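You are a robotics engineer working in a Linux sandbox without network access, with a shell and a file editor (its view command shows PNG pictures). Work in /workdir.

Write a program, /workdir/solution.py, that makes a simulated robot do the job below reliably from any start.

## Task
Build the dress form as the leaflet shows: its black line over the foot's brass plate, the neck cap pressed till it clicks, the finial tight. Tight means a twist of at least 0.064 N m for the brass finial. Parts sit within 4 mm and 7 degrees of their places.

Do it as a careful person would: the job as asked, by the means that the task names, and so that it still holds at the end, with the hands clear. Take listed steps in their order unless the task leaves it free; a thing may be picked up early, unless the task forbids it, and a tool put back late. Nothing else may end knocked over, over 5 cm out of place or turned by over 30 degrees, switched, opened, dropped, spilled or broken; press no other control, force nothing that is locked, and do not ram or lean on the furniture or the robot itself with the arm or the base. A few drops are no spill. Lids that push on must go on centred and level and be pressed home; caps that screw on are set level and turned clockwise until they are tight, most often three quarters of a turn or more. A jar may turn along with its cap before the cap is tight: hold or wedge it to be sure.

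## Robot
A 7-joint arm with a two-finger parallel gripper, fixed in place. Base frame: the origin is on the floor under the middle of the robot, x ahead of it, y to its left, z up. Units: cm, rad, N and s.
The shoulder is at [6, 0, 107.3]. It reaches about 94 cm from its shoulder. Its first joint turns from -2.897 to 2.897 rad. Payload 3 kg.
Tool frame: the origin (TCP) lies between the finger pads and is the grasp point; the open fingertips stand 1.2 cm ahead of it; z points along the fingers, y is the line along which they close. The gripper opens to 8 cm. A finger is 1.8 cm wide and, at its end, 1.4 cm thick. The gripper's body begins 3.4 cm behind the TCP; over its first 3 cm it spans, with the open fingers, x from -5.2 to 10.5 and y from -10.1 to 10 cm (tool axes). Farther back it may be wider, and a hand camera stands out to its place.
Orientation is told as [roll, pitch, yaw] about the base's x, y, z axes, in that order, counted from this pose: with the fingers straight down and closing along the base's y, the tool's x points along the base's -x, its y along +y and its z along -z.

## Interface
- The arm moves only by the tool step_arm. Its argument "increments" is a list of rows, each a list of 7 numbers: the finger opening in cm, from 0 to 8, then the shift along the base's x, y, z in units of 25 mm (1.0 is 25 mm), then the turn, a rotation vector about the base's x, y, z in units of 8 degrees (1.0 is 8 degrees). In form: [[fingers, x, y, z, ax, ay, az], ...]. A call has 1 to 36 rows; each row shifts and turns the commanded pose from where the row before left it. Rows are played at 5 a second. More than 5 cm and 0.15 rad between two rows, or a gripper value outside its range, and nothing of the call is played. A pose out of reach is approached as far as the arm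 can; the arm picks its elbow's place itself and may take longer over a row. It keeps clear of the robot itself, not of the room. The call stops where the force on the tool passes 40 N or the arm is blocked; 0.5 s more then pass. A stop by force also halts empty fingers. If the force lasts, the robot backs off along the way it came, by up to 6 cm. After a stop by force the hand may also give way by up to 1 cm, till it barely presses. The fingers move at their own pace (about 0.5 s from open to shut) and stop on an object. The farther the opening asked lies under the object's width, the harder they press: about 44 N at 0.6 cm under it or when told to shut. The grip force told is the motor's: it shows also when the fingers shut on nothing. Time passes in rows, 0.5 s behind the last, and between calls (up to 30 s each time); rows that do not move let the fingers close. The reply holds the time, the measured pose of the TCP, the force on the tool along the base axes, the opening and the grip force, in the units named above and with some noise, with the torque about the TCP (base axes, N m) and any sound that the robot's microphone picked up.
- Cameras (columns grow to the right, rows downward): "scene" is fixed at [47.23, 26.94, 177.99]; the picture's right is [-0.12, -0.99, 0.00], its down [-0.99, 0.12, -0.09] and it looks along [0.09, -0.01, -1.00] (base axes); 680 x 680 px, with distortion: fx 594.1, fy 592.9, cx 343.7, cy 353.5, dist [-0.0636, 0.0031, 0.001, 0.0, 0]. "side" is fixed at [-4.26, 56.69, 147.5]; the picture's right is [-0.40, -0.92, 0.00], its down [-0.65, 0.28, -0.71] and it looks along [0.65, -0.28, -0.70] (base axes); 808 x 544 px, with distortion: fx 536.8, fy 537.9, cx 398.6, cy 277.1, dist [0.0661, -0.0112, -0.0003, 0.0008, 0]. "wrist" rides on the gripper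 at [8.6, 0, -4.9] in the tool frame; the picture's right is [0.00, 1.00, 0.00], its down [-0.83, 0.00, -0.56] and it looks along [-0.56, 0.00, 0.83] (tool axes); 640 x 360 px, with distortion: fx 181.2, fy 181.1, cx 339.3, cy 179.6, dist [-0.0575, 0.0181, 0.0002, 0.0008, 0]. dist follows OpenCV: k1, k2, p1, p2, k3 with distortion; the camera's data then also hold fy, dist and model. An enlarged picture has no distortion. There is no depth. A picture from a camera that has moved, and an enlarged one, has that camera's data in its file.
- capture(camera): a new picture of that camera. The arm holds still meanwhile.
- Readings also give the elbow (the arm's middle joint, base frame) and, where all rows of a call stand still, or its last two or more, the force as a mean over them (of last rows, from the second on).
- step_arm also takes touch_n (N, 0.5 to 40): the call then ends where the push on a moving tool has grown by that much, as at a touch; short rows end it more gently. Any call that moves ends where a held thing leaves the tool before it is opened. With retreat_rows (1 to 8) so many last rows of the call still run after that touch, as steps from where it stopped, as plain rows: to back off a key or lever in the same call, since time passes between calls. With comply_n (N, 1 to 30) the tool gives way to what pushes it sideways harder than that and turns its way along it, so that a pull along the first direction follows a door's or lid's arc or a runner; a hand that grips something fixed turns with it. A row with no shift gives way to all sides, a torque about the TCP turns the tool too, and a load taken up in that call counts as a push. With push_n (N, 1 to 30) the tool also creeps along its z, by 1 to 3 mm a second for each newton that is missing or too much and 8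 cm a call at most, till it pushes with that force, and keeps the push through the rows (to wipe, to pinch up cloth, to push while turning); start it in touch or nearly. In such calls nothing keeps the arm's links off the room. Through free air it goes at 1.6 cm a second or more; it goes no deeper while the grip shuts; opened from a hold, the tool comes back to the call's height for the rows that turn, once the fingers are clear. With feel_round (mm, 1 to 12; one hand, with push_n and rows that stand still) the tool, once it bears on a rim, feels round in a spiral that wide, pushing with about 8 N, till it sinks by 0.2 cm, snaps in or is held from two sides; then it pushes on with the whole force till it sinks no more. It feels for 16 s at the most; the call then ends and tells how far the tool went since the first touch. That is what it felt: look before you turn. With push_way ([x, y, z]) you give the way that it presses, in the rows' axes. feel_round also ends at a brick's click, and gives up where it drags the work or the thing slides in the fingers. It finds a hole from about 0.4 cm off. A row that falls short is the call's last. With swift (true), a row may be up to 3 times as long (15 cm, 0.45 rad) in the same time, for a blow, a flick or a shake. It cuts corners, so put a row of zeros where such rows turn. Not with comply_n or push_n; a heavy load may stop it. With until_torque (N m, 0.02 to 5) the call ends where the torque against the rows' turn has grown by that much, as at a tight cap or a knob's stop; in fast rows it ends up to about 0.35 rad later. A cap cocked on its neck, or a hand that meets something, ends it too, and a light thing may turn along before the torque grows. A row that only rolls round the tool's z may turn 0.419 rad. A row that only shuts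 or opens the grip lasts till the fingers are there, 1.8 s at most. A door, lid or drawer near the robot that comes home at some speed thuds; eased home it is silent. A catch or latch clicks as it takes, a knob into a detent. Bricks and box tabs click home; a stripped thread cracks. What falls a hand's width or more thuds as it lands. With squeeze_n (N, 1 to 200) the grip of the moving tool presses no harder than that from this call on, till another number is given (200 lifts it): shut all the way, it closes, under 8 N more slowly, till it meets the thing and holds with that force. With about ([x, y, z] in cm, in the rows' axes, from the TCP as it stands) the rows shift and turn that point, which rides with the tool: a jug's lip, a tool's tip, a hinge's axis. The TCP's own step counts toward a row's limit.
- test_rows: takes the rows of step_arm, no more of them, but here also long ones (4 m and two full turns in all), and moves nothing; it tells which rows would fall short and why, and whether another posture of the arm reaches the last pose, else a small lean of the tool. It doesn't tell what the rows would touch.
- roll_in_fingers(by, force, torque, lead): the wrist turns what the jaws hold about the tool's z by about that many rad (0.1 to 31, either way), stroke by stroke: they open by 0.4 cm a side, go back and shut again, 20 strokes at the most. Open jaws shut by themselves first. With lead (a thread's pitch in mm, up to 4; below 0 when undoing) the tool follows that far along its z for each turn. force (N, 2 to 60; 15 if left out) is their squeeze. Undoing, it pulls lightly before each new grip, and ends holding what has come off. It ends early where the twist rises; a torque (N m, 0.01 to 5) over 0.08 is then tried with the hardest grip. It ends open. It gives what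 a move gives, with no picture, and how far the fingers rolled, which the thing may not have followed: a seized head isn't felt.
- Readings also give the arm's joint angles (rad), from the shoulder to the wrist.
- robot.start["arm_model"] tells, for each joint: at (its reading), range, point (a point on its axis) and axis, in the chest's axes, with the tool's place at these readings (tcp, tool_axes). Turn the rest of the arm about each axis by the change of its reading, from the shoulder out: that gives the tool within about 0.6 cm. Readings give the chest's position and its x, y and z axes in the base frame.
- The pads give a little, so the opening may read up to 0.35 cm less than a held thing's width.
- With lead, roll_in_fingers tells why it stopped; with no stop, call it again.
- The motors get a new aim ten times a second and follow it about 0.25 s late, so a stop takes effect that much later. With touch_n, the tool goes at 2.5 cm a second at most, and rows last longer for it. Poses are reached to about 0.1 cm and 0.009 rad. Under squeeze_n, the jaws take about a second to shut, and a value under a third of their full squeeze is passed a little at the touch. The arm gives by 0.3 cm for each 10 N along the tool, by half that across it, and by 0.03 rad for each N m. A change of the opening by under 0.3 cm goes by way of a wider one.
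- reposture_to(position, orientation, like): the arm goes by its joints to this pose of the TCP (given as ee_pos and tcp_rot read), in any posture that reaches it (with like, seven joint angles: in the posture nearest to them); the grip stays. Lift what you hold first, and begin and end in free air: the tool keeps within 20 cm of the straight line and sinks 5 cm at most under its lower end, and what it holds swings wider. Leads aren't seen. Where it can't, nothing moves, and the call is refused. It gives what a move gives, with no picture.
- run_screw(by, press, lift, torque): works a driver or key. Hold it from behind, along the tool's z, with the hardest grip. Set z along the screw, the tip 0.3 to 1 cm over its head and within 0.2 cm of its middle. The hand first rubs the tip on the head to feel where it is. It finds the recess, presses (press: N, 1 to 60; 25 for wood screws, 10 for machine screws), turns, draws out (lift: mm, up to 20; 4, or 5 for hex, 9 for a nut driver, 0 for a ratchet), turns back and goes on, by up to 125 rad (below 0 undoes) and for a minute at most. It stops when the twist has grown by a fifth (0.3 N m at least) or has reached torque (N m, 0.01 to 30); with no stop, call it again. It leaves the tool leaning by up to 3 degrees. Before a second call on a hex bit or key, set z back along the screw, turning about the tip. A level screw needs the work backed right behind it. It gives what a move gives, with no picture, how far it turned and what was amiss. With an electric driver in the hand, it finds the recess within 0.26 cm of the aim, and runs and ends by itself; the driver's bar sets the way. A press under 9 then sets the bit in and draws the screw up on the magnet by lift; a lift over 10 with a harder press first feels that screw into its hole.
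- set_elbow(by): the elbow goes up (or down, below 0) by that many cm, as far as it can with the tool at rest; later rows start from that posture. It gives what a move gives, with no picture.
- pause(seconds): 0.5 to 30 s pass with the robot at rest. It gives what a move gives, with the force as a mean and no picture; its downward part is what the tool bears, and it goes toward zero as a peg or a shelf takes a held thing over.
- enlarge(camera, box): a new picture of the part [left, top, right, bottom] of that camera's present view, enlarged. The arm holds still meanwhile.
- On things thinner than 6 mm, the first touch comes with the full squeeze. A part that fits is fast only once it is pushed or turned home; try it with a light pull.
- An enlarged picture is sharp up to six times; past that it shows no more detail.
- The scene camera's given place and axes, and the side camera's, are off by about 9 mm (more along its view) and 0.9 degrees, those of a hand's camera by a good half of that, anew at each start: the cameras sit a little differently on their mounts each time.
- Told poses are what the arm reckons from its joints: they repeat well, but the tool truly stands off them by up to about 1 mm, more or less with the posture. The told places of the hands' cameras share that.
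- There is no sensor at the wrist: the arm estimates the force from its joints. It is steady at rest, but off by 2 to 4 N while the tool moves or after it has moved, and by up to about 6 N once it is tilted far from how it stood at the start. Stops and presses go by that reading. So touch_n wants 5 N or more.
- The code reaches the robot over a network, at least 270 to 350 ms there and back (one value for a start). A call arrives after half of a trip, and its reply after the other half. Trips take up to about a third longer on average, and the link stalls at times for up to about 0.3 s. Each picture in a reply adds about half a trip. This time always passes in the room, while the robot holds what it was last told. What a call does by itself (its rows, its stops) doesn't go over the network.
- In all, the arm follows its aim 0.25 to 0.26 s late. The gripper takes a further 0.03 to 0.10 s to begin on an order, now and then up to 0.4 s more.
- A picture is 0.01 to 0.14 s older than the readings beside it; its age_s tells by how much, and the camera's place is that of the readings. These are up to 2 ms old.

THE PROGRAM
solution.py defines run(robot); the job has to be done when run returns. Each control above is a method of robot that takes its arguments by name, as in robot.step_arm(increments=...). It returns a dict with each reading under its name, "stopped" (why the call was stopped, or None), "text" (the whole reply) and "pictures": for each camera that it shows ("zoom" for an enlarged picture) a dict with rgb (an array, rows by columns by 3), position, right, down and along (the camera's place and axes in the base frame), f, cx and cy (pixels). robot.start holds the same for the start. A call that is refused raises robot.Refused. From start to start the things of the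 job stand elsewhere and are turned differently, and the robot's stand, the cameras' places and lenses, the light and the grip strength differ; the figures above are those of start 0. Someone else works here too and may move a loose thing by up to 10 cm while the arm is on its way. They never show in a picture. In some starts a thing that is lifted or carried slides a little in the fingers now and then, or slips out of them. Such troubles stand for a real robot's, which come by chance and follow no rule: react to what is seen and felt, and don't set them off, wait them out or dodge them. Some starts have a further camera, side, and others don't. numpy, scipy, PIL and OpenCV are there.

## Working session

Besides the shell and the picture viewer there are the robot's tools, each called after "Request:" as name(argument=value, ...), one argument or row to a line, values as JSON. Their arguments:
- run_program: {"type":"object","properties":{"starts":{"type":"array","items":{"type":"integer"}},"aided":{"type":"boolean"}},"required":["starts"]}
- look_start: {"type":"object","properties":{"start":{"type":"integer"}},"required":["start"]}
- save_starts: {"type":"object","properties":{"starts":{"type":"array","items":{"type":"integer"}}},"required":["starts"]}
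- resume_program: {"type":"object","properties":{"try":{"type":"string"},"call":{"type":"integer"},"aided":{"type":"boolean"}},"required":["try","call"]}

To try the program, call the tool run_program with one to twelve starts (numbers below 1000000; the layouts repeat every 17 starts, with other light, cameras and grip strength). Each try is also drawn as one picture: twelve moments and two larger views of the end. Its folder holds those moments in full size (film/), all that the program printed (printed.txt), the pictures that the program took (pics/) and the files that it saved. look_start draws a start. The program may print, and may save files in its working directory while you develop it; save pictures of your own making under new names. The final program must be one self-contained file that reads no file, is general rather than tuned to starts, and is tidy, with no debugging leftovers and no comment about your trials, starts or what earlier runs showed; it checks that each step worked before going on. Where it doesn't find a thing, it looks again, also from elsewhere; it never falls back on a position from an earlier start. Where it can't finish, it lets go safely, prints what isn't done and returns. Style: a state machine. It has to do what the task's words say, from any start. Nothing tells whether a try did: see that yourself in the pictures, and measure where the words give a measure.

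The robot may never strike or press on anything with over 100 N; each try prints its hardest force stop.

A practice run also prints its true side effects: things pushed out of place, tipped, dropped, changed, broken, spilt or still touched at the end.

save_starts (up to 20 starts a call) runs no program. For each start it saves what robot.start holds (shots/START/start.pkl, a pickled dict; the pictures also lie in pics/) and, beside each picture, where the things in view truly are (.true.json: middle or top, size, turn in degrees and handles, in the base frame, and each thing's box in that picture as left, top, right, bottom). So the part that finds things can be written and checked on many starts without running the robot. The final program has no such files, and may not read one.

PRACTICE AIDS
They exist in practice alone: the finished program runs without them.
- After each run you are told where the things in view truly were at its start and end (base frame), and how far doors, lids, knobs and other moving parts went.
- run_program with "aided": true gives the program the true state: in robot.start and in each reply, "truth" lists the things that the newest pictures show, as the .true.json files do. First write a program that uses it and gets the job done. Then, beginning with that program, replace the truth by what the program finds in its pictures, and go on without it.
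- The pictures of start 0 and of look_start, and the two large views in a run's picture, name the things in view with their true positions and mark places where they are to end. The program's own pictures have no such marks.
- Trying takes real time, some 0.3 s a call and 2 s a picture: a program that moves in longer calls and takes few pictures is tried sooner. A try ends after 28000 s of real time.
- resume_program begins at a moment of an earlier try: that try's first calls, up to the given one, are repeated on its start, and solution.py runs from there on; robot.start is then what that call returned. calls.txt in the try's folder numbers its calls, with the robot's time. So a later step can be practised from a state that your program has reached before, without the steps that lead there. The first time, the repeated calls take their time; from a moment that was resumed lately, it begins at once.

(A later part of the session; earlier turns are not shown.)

```bash
cd /workdir && cat src/h_states.py; cat src/z_dev.py
```

```text
# ---------------------------------------------------------------- the state machine

State = enum.Enum("State", "START SEEK CALIBRATE CHOOSE INSPECT PLAN GRASP CARRY PUT_ASIDE SEAT REFIND PRESS SCREW "
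                           "VERIFY STRAIGHTEN RECOVER GIVE_UP FINISH END")


class Builder:
    """Has a method for each state, which does that step, checks it and gives the next state."""
    PATIENCE = 12
    TIGHT = 0.1

    def __init__(self, robot):
        self.robot, self.hand, self.map = robot, Hand(robot), Map()
        scene = robot.start["pictures"]["scene"]
        self.middle = View(scene).ground([scene["cx"], scene["cy"]], TABLE)
        self.built, self.awkward, self.fastened, self.straight = [], [], set(), False
        self.part, self.grip, self.goal, self.holding, self.staging = FOOT, None, None, False, False
        self.last_place, self.searches, self.false_finds = self.middle, 0, []
        self.visits = collections.Counter()

    def step(self, state):
        self.visits[state, self.part] += 1
        if self.visits[state, self.part] > self.PATIENCE:
            return State.GIVE_UP
        try:
            return getattr(self, state.name.lower())()
        except (Setback, self.robot.Refused) as trouble:
            print(f"{self.part.name}, {state.name.lower()}: {trouble}")
            return {State.GIVE_UP: State.FINISH, State.FINISH: State.END}.get(state, State.RECOVER)

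    # ---- going about and looking

    def room(self, *without):
        return Room(self.hand.arm, self.map.places(*without))

    def load(self):
        return apply(inverse(self.grip.tool), self.part.shape.cloud) if self.holding else None

    def travel(self, goal):
        load = self.load()
        way = self.room().route(cleared(self.hand.tool, load), cleared(goal, load), max(self.hand.opening, self.hand.asked), load)
        if way is None:
            raise Setback("no clear way")
        self.hand.cruise(way)
        if not np.allclose(way[-1], goal):
            self.hand.move([goal])

    def go_high(self, azimuth, radius, pitch=0.0):
        self.travel(pose(around_root(azimuth, radius, OVER_ALL), tool_rot(azimuth, pitch)))

    def view_of(self, thing, frame, margin):
        view = self.hand.look(apply(frame, thing.shape.cloud), margin)
        view.covers += [(other.shape, place) for other, place in self.map.places(thing, LEAFLET, *BOARDS).items()
                        if flat_distance(place[:3, 3], frame[:3, 3]) < 25]
        if self.holding and thing is not self.part:
            view.covers.append((self.part.shape, view.tool @ inverse(self.grip.tool)))
        return view

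    def go_to_see(self, thing, frame, earlier, distance):
        """Goes where the camera sees the thing well, from a side that differs from the earlier views'."""
        middle = apply(frame, thing.shape.middle)
        sights = [unit(middle - view.eye) for view in earlier]
        line_seen = thing.line is None or any(abs(sight @ frame[:3, 1]) > 0.4 for sight in sights)

        def cost(viewpoint):
            tool, sight = viewpoint
            sameness = sum(max(70 * DEG - abs(wrap(np.arctan2(*sight[:2]) - np.arctan2(*old[:2]))), 0) for old in sights)
            way = np.linalg.norm((tool - self.hand.tool)[:3, 3]) / 30 + abs(yaw_and_lean(tool)[0] - yaw_and_lean(self.hand.tool)[0]) / 4
            edge_on = 0 if line_seen else max(0.55 - abs(sight @ frame[:3, 1]), 0)
            return 4 * sameness + way + 8 * edge_on + 4 * abs(sight[2] + 0.72) + np.linalg.norm(tool[:3, 3] - middle) / 10

        if not self.holding:
            self.hand.asked = 8.0
        for more in (0, 10, 20):
            viewpoints = self.room(thing).viewpoints(middle, distance + more, self.load())
            if viewpoints:
                return self.travel(min(viewpoints, key=cost)[0])
        raise Setback(f"no place from which to see the {thing.name}")

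    def examine(self, thing, reach):
        """Measures the thing, within reach of its place on the map, from two sides or more. Tells whether it is there."""
        frame, views = self.map[thing], []
        for count in range(1, 5):
            self.go_to_see(thing, frame, views, 11 if reach < 5 else 24)
            views.append(self.view_of(thing, frame, reach + 0.5))
            score, found = recognise(thing, frame, views[::-1], reach)
            sure = score > CONVINCING - 0.05 * (count - 2)
            if score > PLAUSIBLE:
                frame, reach = found, 1.0
                if thing.line is not None:
                    frame, margin = rightway(thing, frame, views)
                    sure &= margin > 0.8
            if count > 1 and (sure or score < PLAUSIBLE):
                break
        if sure:
            self.map.measure(thing, frame)
        return sure

    def look_in_hand(self):
        if not self.still_held():
            raise Setback("it has left the fingers")
        view = self.view_of(self.part, self.hand.tool @ inverse(self.grip.tool), 1.0)
        score, held = in_hand(self.part, inverse(self.grip.tool), view)
        if score < PLAUSIBLE:
            raise Setback("it does not show in the fingers")
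        self.grip.tool = inverse(held)

    def overview(self):
        """An overview from a place that the present search has not used yet, and whether the scene camera took it."""
        count, self.searches = self.searches % 8, self.searches + 1
        azimuth = azimuth_of(self.middle)
        if count in (0, 2):
            self.go_high(min(azimuth + (count - 1) * 90 * DEG, 150 * DEG), 35)
            tiles = [self.robot.enlarge(camera="scene", box=[left, top, left + 236, top + 236])["pictures"]["zoom"]
                     for left, top in itertools.product((0, 222, 444), repeat=2)]
            return Overview(tiles, self.middle, 64, told_camera(tiles[0])), True
        spot = self.last_place if count == 1 else around_root(azimuth + (0, -22, 22, -40, 40)[count - 3] * DEG, 64, TABLE)
        self.hand.asked = 8.0
        self.go_high(azimuth_of(spot), np.clip(flat_distance(spot, ARM_ROOT) - 6, 35, 62), 12 * DEG)
        tiles = [self.hand.enlarge([left, top, left + 160, top + 90]) for left, top in itertools.product((190, 330), (60, 135, 210))]
        return Overview([picture for picture, _ in tiles], spot, 30, tiles[0][1] @ self.hand.mount), False

    # ---- where parts are to go

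    def misturn(self, part):
        """How far a keyed part is turned from the foot's front."""
        return wrap(part.turns * (yaw_of(self.map[part]) - yaw_of(self.map[FOOT]))) / max(part.turns, 1)

    def base(self):
        return [thing for thing in self.built if thing is not CUSHION][-1]

    def next_part(self):
        return next((part for part in PARTS if part not in self.built), None)

    def seats(self, part):
        """The part's poses on the form as it stands."""
        base = self.base()
        yaw = yaw_of(self.map[FOOT]) + self.misturn(base) - np.clip(self.misturn(base), -DEG, DEG)
        axis = apply(self.map[base], (0, 0, base.shape.high[2] - 1))
        spot = [axis[0], axis[1], self.map[base][2, 3] + part.seat - base.seat]
        return [upright(spot, yaw + spin) for spin in np.linspace(0, 2 * np.pi, part.turns or 24, endpoint=False)]

    def sits(self, part):
        offset = inverse(self.seats(part)[0]) @ self.map[part]
        turned = abs(self.misturn(part) - self.misturn(self.base())) if part.turns else 0
        return (np.hypot(*offset[:2, 3]) < 0.28 and abs(offset[2, 3]) < PROUD.get(part, 0) + 0.25
                and tilt_of(offset) < 7 * DEG and turned < 10 * DEG)

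    def spare_places(self, part):
        """Upright poses at the roomiest handy spots of the boards."""
        others, foot = self.room(part, *BOARDS).tree, self.map[FOOT][:3, 3]

        def merit(spot):
            radius = flat_distance(spot, ARM_ROOT)
            return min(others.query(spot + 5 * EZ)[0], 14) + min(flat_distance(spot, foot), 24) / 2 - abs(radius - 58) / 4 - max(radius - 68, 0)

        ticks = np.linspace(-1, 1, 9) * (12 - part.shape.high[0])
        spots = [apply(self.map[board], (x, y, 0)) * [1, 1, 0] + (TABLE + BOARD_TOP) * EZ
                 for board in BOARDS if board in self.map for x in ticks for y in ticks]
        spots = sorted((spot for spot in spots if others.query(spot + 2 * EZ)[0] > part.shape.high[0] + 2), key=merit)
        if not spots:
            raise Setback("no free spot on the boards")
        return [upright(spot, yaw * DEG) for spot in spots[-2:] for yaw in range(0, 360, 30)]

    def hemmed_in(self):
        """The parts that will be hard to fetch when their turn comes."""
        places, result = self.map.places(), []
        for part in PARTS:
            frame = places.pop(part, None)
            if part is not POST and frame is not None and best_grip(Room(self.hand.arm, places), part, frame, self.seats(part))[0] > 3:
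                result.append(part)
            places[part] = self.seats(part)[0]
        return result

    # ---- the fingers

    def still_held(self):
        return self.holding and self.hand.opening > self.grip.width / 3

    def release(self):
        self.hand.open(self.grip.opening)
        if self.holding:
            self.map.measured[self.part] = self.hand.tool @ inverse(self.grip.tool)
        self.holding = False
        self.hand.move([backed_off(self.hand.tool)], 1.5)

    def reach_round(self, part, height):
        """Brings the open fingers straight down round a part on top of the form; gives that pose."""
        spot = apply(self.map[part], (0, 0, height))
        tool = pose(spot, tool_rot(azimuth_of(spot) + WRIST_MIDDLE))
        self.grip = Grip(inverse(self.map[part]) @ tool, HOLDS[part][0].widths[0], 0)
        self.hand.asked = self.grip.opening
        self.travel(backed_off(tool))
        self.hand.close_in(tool)
        return tool

    def clasp(self):
        self.hand.shut(12 if self.part is CUSHION else 40)
        if not -0.5 - 0.5 * (self.part is CUSHION) < self.hand.opening - self.grip.width < 0.3:
            raise Setback("the fingers did not shut on it rightly")

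    # ---- the states

    def start(self):
        self.hand.move([pose(around_root(azimuth_of(self.hand.tool[:3, 3]), 38, 112), self.hand.tool[:3, :3])])
        return State.SEEK

    def seek(self):
        """Takes one overview and looks in it for the part, and for all else that is not where the map has it."""
        overview, from_scene = self.overview()
        register = self.map.seen if from_scene else self.map.measured
        if from_scene:
            register.update(overview.leaflet() if LEAFLET not in self.map else {})
            register.update({board: frame for board, frame in overview.boards().items() if board not in self.map})
        missing = [thing for thing in [FOOT, *PARTS] if thing not in self.map]
        for thing, frame in [*self.map.places(*BOARDS).items(), *((self.part, frame) for frame in self.false_finds)]:
            frame = self.map.as_seen(frame) if from_scene else frame
            if from_scene and thing in PARTS and thing not in [self.part, *self.built] and not overview.shows(thing, frame):
                missing.append(thing)
            else:
                overview.cross_out(thing.shape, frame)
        found = overview.locate([POST_IN_HOLDER if thing is POST and HOLDER not in self.map else thing
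                                 for thing in missing if from_scene or thing is self.part])
        if POST_IN_HOLDER in found:
            found[POST] = found[HOLDER] = found.pop(POST_IN_HOLDER)
        for thing, frame in found.items():
            self.map.forget(thing)
            register[thing] = frame
        if self.part not in self.map or (LEAFLET not in self.map and self.searches < 3):
            return State.SEEK
        return State.CALIBRATE if self.part is FOOT else State.INSPECT

    def calibrate(self):
        """Measures the foot from all round, which also tells how the wrist camera truly sits."""
        hand, frame = self.hand, self.map[FOOT]
        self.go_high(azimuth_of(frame[:3, 3]), max(flat_distance(frame[:3, 3], ARM_ROOT) - 20, 35))
        views = [self.view_of(FOOT, frame, 5)]
        score, frame = recognise(FOOT, frame, views, 5)
        if score < PLAUSIBLE:
            self.map.forget(FOOT)
            raise Setback("it is not where it was seen")
        for distance in (24, 11, 11, 22, 11, 11):
            self.map.measure(FOOT, frame)
            self.go_to_see(FOOT, frame, views[1:], distance)
            views.append(self.view_of(FOOT, frame, 2))
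            frame = upright(frame[:3, 3] * [1, 1, 0] + TABLE * EZ, plate_side(frame, views))
            frame, hand.mount = calibrate(FOOT.shape, frame, views, hand.told_mount, hand.mount)
        if support(FOOT.shape, frame, views).min() < PLAUSIBLE:
            hand.mount = hand.told_mount
            raise Setback("its views do not agree")
        self.map.measure(FOOT, frame)
        self.built, self.searches = [FOOT], 0
        self.awkward = self.hemmed_in()
        return State.CHOOSE

    def choose(self):
        if not self.built:
            self.part = FOOT
            return State.CALIBRATE if FOOT in self.map else State.SEEK
        if self.next_part() is None:
            return State.VERIFY
        self.staging = bool(self.awkward)
        self.part = self.awkward[0] if self.staging else self.next_part()
        return State.INSPECT if self.part in self.map else State.SEEK

    def inspect(self):
        """Measures the part, and goes on by where it is: still to be fetched, to be fastened, or in its place."""
        part, frame = self.part, self.map[self.part]
        if not self.examine(part, 2.5):
            self.map.forget(part)
            if self.searches:
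                self.false_finds.append(frame)
            else:
                self.last_place = frame[:3, 3]
            raise Setback("it is not where it was thought to be")
        self.searches, self.false_finds = 0, []
        if part is not self.next_part() or not self.sits(part):
            return State.PLAN
        proud = self.map[part][2, 3] - self.seats(part)[0][2, 3]
        if part in PROUD and (part not in self.fastened or proud > 0.25):
            return State.PRESS if part is CAP else State.SCREW
        self.built.append(part)
        return State.CHOOSE

    def plan(self):
        """Chooses a grip that takes the part to its seat, or else to a spot where it can be gripped anew."""
        part, room = self.part, self.room(self.part)
        options = [] if self.staging else [(*best_grip(room, part, self.map[part], self.seats(part)), False)]
        if part is not POST and (self.staging or options[0][0] > 4):
            cost, grip = best_grip(room, part, self.map[part], self.spare_places(part))
            options.append((cost + 2, grip, True))
        _, self.grip, self.staging = min(options, key=lambda option: option[0])
        if self.grip is not None:
            return State.GRASP
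        if part in self.awkward:
            self.awkward.remove(part)
        else:
            neighbours = [other for other in PARTS if other in self.map and other not in [part, POST, *self.built]]
            self.awkward = sorted(neighbours, key=lambda other: flat_distance(self.map[other][:3, 3], self.map[part][:3, 3]))[:1]
        return State.CHOOSE

    def grasp(self):
        hand, part, grip, frame = self.hand, self.part, self.grip, self.map[self.part]
        hand.asked = grip.opening
        self.travel(backed_off(frame @ grip.tool))
        view = self.view_of(part, frame, 1.0)
        frame = fit(part.shape, frame, [view], [0.05, 0.05, 0.03, 0.01, 0.01, 0.02], 0.15)
        if support(part.shape, frame, [view])[0] < PLAUSIBLE:
            raise Setback("it is no longer where it was measured")
        tool = frame @ grip.tool
        hand.move([backed_off(tool, 3.0)])
        if hand.creep(tool, -tool[:3, 2]) and np.linalg.norm((hand.tool - tool)[:3, 3]) > 0.3:
            raise Setback("the fingers met something")
        self.clasp()
        self.holding = True
        self.map.forget(part)
        hand.move([shifted(hand.tool, (ENTRY[part] + 1.5) * EZ)], 0.8)
        return State.CARRY

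    def carry(self):
        self.look_in_hand()
        goals = self.spare_places(self.part) if self.staging else self.seats(self.part)
        cost, self.goal = best_release(self.room(), self.grip, goals)
        if cost == np.inf:
            self.staging = True
            raise Setback("it cannot be let go there in this grip")
        self.travel(arrival(self.goal @ self.grip.tool))
        return State.PUT_ASIDE if self.staging else State.SEAT

    def put_aside(self):
        self.look_in_hand()
        tool = self.goal @ self.grip.tool
        self.hand.move([shifted(tool, 4 * EZ), shifted(tool, 1.0 * EZ)], 1.5)
        if not self.hand.creep(shifted(tool, -1.2 * EZ)):
            raise Setback("the board was not felt")
        self.release()
        self.awkward = [part for part in self.awkward if part is not self.part]
        return State.CHOOSE

    def seat(self):
        hand, part, base = self.hand, self.part, self.base()
        self.look_in_hand()
        view = self.view_of(base, self.map[base], 1.0)
        frame = fit(base.shape, self.map[base], [view], [0.15, 0.15, 0.01, 0.003, 0.003, 0.02], 0.2)
        if support(base.shape, frame, [view])[0] < PLAUSIBLE:
            return State.REFIND
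        self.map.measured[base] = frame
        self.goal = min(self.seats(part), key=lambda seat: angle_between(seat, self.goal))
        tool = self.goal @ self.grip.tool
        resting, hover = shifted(tool, PROUD.get(part, 0) * EZ), shifted(tool, (ENTRY[part] + 0.35) * EZ)
        hand.move([shifted(hover, 2.5 * EZ)])
        hand.close_in(hover)
        hand.creep(shifted(resting, -0.5 * EZ))
        for options in ({}, {"feel_round": 4}):
            if hand.tool[2, 3] > resting[2, 3] + 0.17 and self.still_held():
                hand.press(10, **options)
        if hand.tool[2, 3] > resting[2, 3] + 0.17 or not self.still_held():
            raise Setback("it did not go onto its seat")
        self.release()
        return State.INSPECT

    def refind(self):
        """The form's top is not where it was measured: the form has been moved, or has lost that part."""
        base, before = self.base(), self.map[self.base()]
        if self.examine(base, 11) and abs((self.map[base] - before)[2, 3]) < 0.5:
            spin = wrap(base.turns * (yaw_of(self.map[base]) - yaw_of(before))) / max(base.turns, 1)
            twist = np.r_[(self.map[base] - before)[:2, 3], 0, 0, 0, spin if abs(spin) > 6 * DEG else 0]
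            self.map.measured.update({thing: twisted(self.map[thing], twist, before[:3, 3]) for thing in self.built if thing is not base})
        elif base is FOOT:
            raise Setback("the foot is not to be seen")
        else:
            self.built.remove(base)
            self.staging = True
        return State.CARRY

    def press(self):
        self.reach_round(CAP, 1.4)
        self.clasp()
        self.hand.clicked = False
        for force in (24, 30):
            if not self.hand.clicked:
                self.hand.press(force)
        if self.hand.clicked or self.visits[State.PRESS, CAP] > 1:
            self.fastened.add(CAP)
        self.release()
        return State.INSPECT

    def screw(self):
        tool = self.reach_round(FINIAL, 1.7)
        for _ in range(8):
            tight = self.hand.screw(8, self.TIGHT)
            tool[2, 3] = self.hand.tool[2, 3]
            if tight:
                self.fastened.add(FINIAL)
                break
            self.hand.move([tool])
        self.release()
        return State.INSPECT

    def verify(self):
        """Measures how far each oval part of the finished form is turned from the brass plate."""
        views, keyed = [], [SHOULDER, BUST, WAIST, HIP, PLATE]
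        for _ in range(2):
            self.go_to_see(BUST, self.map[BUST], views, 20)
            views.append(self.hand.look(np.concatenate([apply(self.map[part], part.shape.cloud) for part in keyed]), 0.5))
        for part in keyed:
            self.map.measured[part] = turned_in_form(part, self.map.places(), views)
        self.straight = max(abs(self.misturn(part)) for part in keyed) < 4 * DEG
        return State.FINISH if self.straight else State.STRAIGHTEN

    def straighten(self):
        """Tightening winds up the play of all joints; dying swings of the cap leave each near its middle."""
        self.reach_round(CAP, 1.5)
        self.clasp()
        start, misturn = self.hand.tool, self.misturn(SHOULDER)
        for swing in (13, -10, 7, -4.5, 2, 0):
            self.hand.move([pose(start[:3, 3], turn((swing * DEG - misturn) * EZ) @ start[:3, :3])])
        self.release()
        return State.VERIFY

    def recover(self):
        """Gets the hand clear, and goes on with the part if it is still held, or else from the start of its step."""
        if self.still_held():
            self.hand.move([shifted(self.hand.tool, 3 * EZ)], 1.0)
            return State.CARRY
        if self.holding:
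            self.holding, self.last_place = False, self.hand.tool[:3, 3]
        self.hand.open(max(self.hand.opening, self.grip.opening if self.grip else 0))
        self.hand.move([backed_off(self.hand.tool)], 1.5)
        return State.CHOOSE

    def give_up(self):
        """Tells what is not done, and sets a held part down: on a free spot if it can, else where it is."""
        undone = [f"the {part.name}" for part in PARTS if part not in self.built]
        print("Not done:", ", ".join(undone + ["the black line over the brass plate"]))
        if self.still_held():
            with contextlib.suppress(Setback):
                spot = best_release(self.room(), self.grip, self.spare_places(self.part))[1]
                self.travel(shifted(spot @ self.grip.tool, 4 * EZ))
            self.hand.creep(shifted(self.hand.tool, (TABLE - self.hand.tool[2, 3]) * EZ))
            self.release()
        self.holding = False
        return State.FINISH

    def finish(self):
        self.go_high(azimuth_of(self.hand.tool[:3, 3]), 35)
        if self.straight:
            print("The dress form is built.")
        return State.END


def run(robot):
    builder, state = Builder(robot), State.START
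    while state is not State.END:
        state = builder.step(state)

# ================================================================ DEV ONLY
import pickle as _pk, time as _tm, base64 as _b64, os as _os
np.set_printoptions(precision=2, suppress=True, linewidth=200)
_NAMES={'dress form foot':FOOT,'pin cushion':CUSHION,'turned post':POST,'oval plate':PLATE,'hip section':HIP,'waist section':WAIST,'bust section':BUST,'shoulder section':SHOULDER,'neck cap':CAP,'brass finial':FINIAL}
_ALL=[FOOT,*PARTS,HOLDER,LEAFLET,*BOARDS,POST_IN_HOLDER]
_D=dict(calls=0,truth={},clock=0,log=[],views=[],states={})
_RESUME=None; _LIMIT=4000
#RESUME
def _log(*a):
    _D['log'].append(' '.join(str(x) for x in a))
class _Robot:
    def __init__(s,r): s.r=r; s.start=r.start; s.Refused=r.Refused
    def __getattr__(s,n):
        def f(**kw):
            rep=getattr(s.r,n)(**kw); _D['calls']+=1; _D['clock']=rep.get('clock',_D['clock']); _D['reply']=rep
            for t in rep.get('truth') or []:
                if t['name'] in _NAMES: _D['truth'][_NAMES[t['name']]]=t
            opts={k:v for k,v in kw.items() if k not in('increments','box','camera','push_way','position','orientation','like')}
            if n!='enlarge' and n!='capture' and (opts or rep.get('stopped') or rep.get('heard') or 'leant' in rep['text']):
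                extra=[l for l in rep['text'].split('\n') if not l.startswith(('clock','ee_pos','tcp_rot','contact','wrist_t','opening','gripper','joint','elbow','chest','mean','truth','hardest','joints'))]
                _log('     #%d'%_D['calls'],n,opts,rep['ee_pos'],'F',rep['contact_force'],'open',rep['opening'],' | '.join(extra)[:300])
            if 'joint angles' in rep: _D['q']=rep['joint angles']; _D.setdefault('qs',[]).append((_D['calls'],rep['ee_pos'],rep['tcp_rot'],rep['joint angles'],rep['elbow'],rep['text']))
            return rep
        return f
def _err(thing,frame):
    t=_D['truth'].get(thing)
    if t is None: return ''
    c=apply(frame,(thing.shape.low+thing.shape.high)/2)
    y=wrap(thing.turns*(yaw_of(frame)-t['yaw']*DEG))/max(thing.turns,1)/DEG
    return 'err %s yaw %.1f tilt %.1f/%s'%(c-t['centre'],y,tilt_of(frame)/DEG,t['tilt'])
def _keep(tag,thing,frame,view):
    ok,jpg=cv2.imencode('.jpg',view.rgb[:,:,::-1],[1,93])
    _D['views'].append(dict(tag=tag,call=_D['calls'],thing=_ALL.index(thing),frame=frame,jpg=jpg,f=view.f,centre=view.centre,camera=view.camera,tool=view.tool,
        covers=[([i for i,t in enumerate(_ALL) if t.shape is sh] or [(b.low,b.high) for b in sh.solids],fr) for sh,fr in view.covers],truth=_D['truth'].get(thing)))
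_recognise=recognise
def recognise(thing,rough,views,reach):
    t=_tm.process_time(); s,f=_recognise(thing,rough,views,reach)
    _log('   recognise',thing.name,'%.2f'%s,support(thing.shape,f,views),'moved',(f-rough)[:3,3],_err(thing,f),'cpu %.1f'%(_tm.process_time()-t)); _keep('rec',thing,f,views[0]); return s,f
_rightway=rightway
def rightway(thing,frame,views):
    f,m=_rightway(thing,frame,views); _log('   rightway %.2f'%m,_err(thing,f)); return f,m
_in_hand=in_hand
def in_hand(thing,expected,view):
    s,h=_in_hand(thing,expected,view); d=h@inverse(expected)
    _log('   in_hand %.2f'%s,'shift',apply(h,thing.shape.middle)-apply(expected,thing.shape.middle),'turn',turn_vector(d[:3,:3])/DEG,_err(thing,view.tool@h)); _keep('hand',thing,view.tool@h,view); return s,h
_calibrate=calibrate
def calibrate(shape,frame,views,told,mount):
    f,m=_calibrate(shape,frame,views,told,mount); e=inverse(told)@m
    _log('   calib',e[:3,3],turn_vector(e[:3,:3])/DEG,support(shape,f,views),_err(FOOT,f)); _keep('cal',FOOT,f,views[-1]); return f,m
_fit=fit
def fit(shape,frame,views,slack,error,pivot=None):
    f=_fit(shape,frame,views,slack,error,pivot)
    import sys
    who=sys._getframe(1).f_code.co_name
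    if who in('grasp','seat','turned_in_form'):
        thing=[t for t in _ALL if t.shape is shape][0]
        _log('   fit',who,thing.name,support(shape,f,views),'moved',(f-frame)[:3,3],'%.1f'%(wrap(yaw_of(f)-yaw_of(frame))/DEG),_err(thing,f))
        for v in views: _keep(who,thing,f,v)
    return f
_creep=Hand.creep
def _c(self,goal,way=EZ):
    a=(self.tool-goal)[:3,3]; r=_creep(self,goal,way); _log('   creep from',a,'to',(self.tool-goal)[:3,3],'turn',turn_vector(self.tool[:3,:3]@goal[:3,:3].T)/DEG); return r
Hand.creep=_c
_locate=Overview.locate
def _l(self,things):
    r=_locate(self,things)
    for t in things: _log('   located',t.name,*(() if t not in r else (r[t][:3,3],'tilt %.0f'%(tilt_of(r[t])/DEG),_err(POST if t is POST_IN_HOLDER else t,r[t]))))
    cv2.imwrite('overview_%d.jpg'%_D['calls'],self.view.rgb[:,:,::-1])
    return r
Overview.locate=_l
class _P(_pk.Pickler):
    def persistent_id(s,o): return _ALL.index(o) if isinstance(o,Thing) else o.name if isinstance(o,State) else None
class _U(_pk.Unpickler):
    def persistent_load(s,i): return State[i] if isinstance(i,str) else _ALL[i]
def _dump(b,state):
    import io; f=io.BytesIO()
    d={k:v for k,v in vars(b).items() if k not in('robot','hand','arm','map','grip')}
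    _P(f).dump((state.name,d,{k:v for k,v in vars(b.hand).items() if k not in('robot','lens','arm')},vars(b.hand.arm),vars(b.map),b.grip and vars(b.grip))); return f.getvalue()
def run(robot):
    import io,traceback,builtins
    robot=_Robot(robot); global print
    def print(*a): builtins.print(*a); _log('PRINT',*a)
    if _RESUME:
        name,d,h,a,m,g=_U(io.BytesIO(_b64.b64decode(_RESUME[1]))).load()
        b=Builder.__new__(Builder); vars(b).update(d); b.robot=robot; b.hand=Hand(robot); vars(b.hand).update(h); vars(b.hand.arm).update(a); b.map=Map(); vars(b.map).update(m)
        b.grip=g and Grip(g['tool'],g['width'],g['cost']); state=State[name]; _D['calls']=_RESUME[0]+1
    else: b,state=Builder(robot),State.START
    t0=_tm.time()
    try:
        while state is not State.END and _D['calls']<_LIMIT:
            try: _D['states'][_D['calls']]=_dump(b,state)
            except Exception as e: _log('dump failed',e)
            q=np.array(_D.get('q',[0]*7)); dq=q-b.hand.arm.solve([b.hand.tool])[0][0]
            _log('== #%d t=%.0f real %.0f'%(_D['calls'],_D['clock'],_tm.time()-t0),state.name,b.part.name,'staging' if b.staging else '','j3 %.2f dq %.2f'%(q[2],np.abs(dq).max()),
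                 'grip pitch %.0f cost %.1f'%(np.arcsin(b.grip.tool[2,0])/DEG,b.grip.cost) if state is State.GRASP else '')
            state=b.step(state)
    except Exception: print(traceback.format_exc())
    if _D['truth'] and FOOT in _D['truth']:
        F=_D['truth'][FOOT]
        _log('TRUE yaws',[(t.name[:4],round(wrap(t.turns*(v['yaw']-F['yaw'])*DEG)/t.turns/DEG)) for t,v in _D['truth'].items() if t.turns])
    open('log.txt','w').write('\n'.join(_D['log'])); _pk.dump((_D['views'],_D['states'],_D.get('qs')),open('dev.pkl','wb'))
    print('real %.0f s, clock %.0f, calls %d'%(_tm.time()-t0,_D['clock'],_D['calls']))
```

View /workdir/start0/pics/000_side.png

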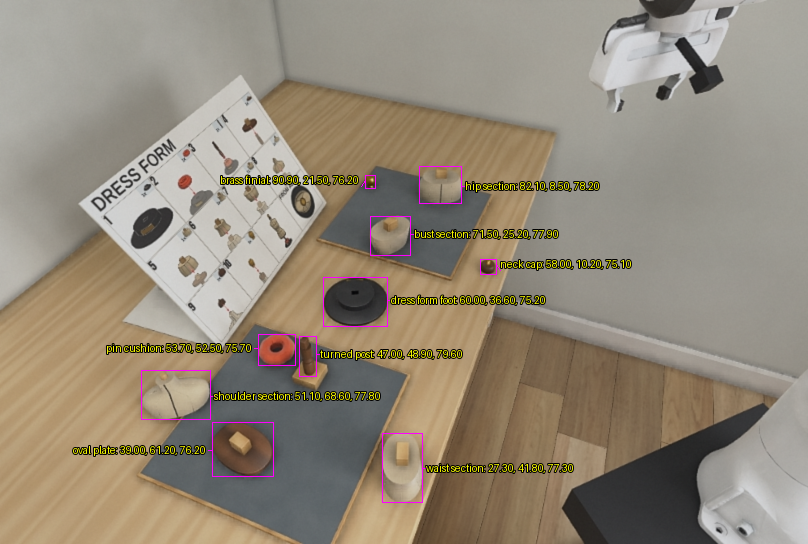

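```bash
cd /workdir; ls runs | tail -30; cat t12.py; cat devv.py; nproc
```

```text
010_start108
010_start109
010_start110
011_start111
011_start112
011_start113
011_start114
011_start115
011_start116
011_start117
011_start118
012_start7
013_start7
014_start7
015_start7
016_start119
016_start120
016_start121
016_start122
017_start119
017_start120
018_start121
018_start122
018_start123
018_start125
018_start127
018_start132
018_start134
018_start135
019_start134
from data import *
import time
st=pickle.load(open('shots/7/start.pkl','rb')); arm=Arm(st)
W=pickle.load(open('worlds.pkl','rb'))
def world(k):
    w=W[k]; pl={t:w[n] for n,t in TH.items()}; pl[LEAFLET]=w['leaflet']; pl[HOLDER]=w['post']; pl.update(zip(BOARDS,w['boards'])); return pl
if __name__=='__main__':
  for k in sorted(W):
    pl=world(k); line=[]; t0=time.time(); F=pl[FOOT]
    for p in PARTS:
        room=Room(arm,{t:f for t,f in pl.items() if t is not p})
        goals=[F@upright([0,0,p.seat],y) for y in np.arange(0,2*np.pi-.01,2*np.pi/(p.turns or 24))]
        c,g=best_grip(room,p,pl[p],goals)
        nv=len(room.viewpoints(apply(pl[p],p.shape.middle),11,None))
        line.append('%s:'%p.name[:4]+('NONE' if g is None else '%.1f/%d'%(c,np.round(np.arcsin(g.tool[2,0])/DEG)))+'(%d)'%nv)
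        pl[p]=goals[0]
    print(k,' '.join(line),round(time.time()-t0),flush=True)
from core import *
import pickle,glob
np.set_printoptions(precision=2,suppress=True,linewidth=200)
ALL=[FOOT,*PARTS,HOLDER,LEAFLET,*BOARDS,POST_IN_HOLDER]
def load(run): return pickle.load(open('runs/%s/dev.pkl'%run,'rb'))[0]
def mkview(x):
    v=View(dict(rgb=cv2.imdecode(x['jpg'],1)[:,:,::-1].copy(),f=x['f'],cx=x['centre'][0],cy=x['centre'][1]),x['camera'],x['tool'])
    v.covers=[(ALL[k[0]].shape if isinstance(k[0],int) else Shape([Block(*b) for b in k]),fr) for k,fr in x['covers']]
    return v
def draw(v,shape,frame):
    im=v.rgb[:,:,::-1].copy()
    for p in v.outline(shape,frame)[1]: cv2.circle(im,(int(round(p[0])),int(round(p[1]))),1,(0,255,0),-1)
    return im
2
```

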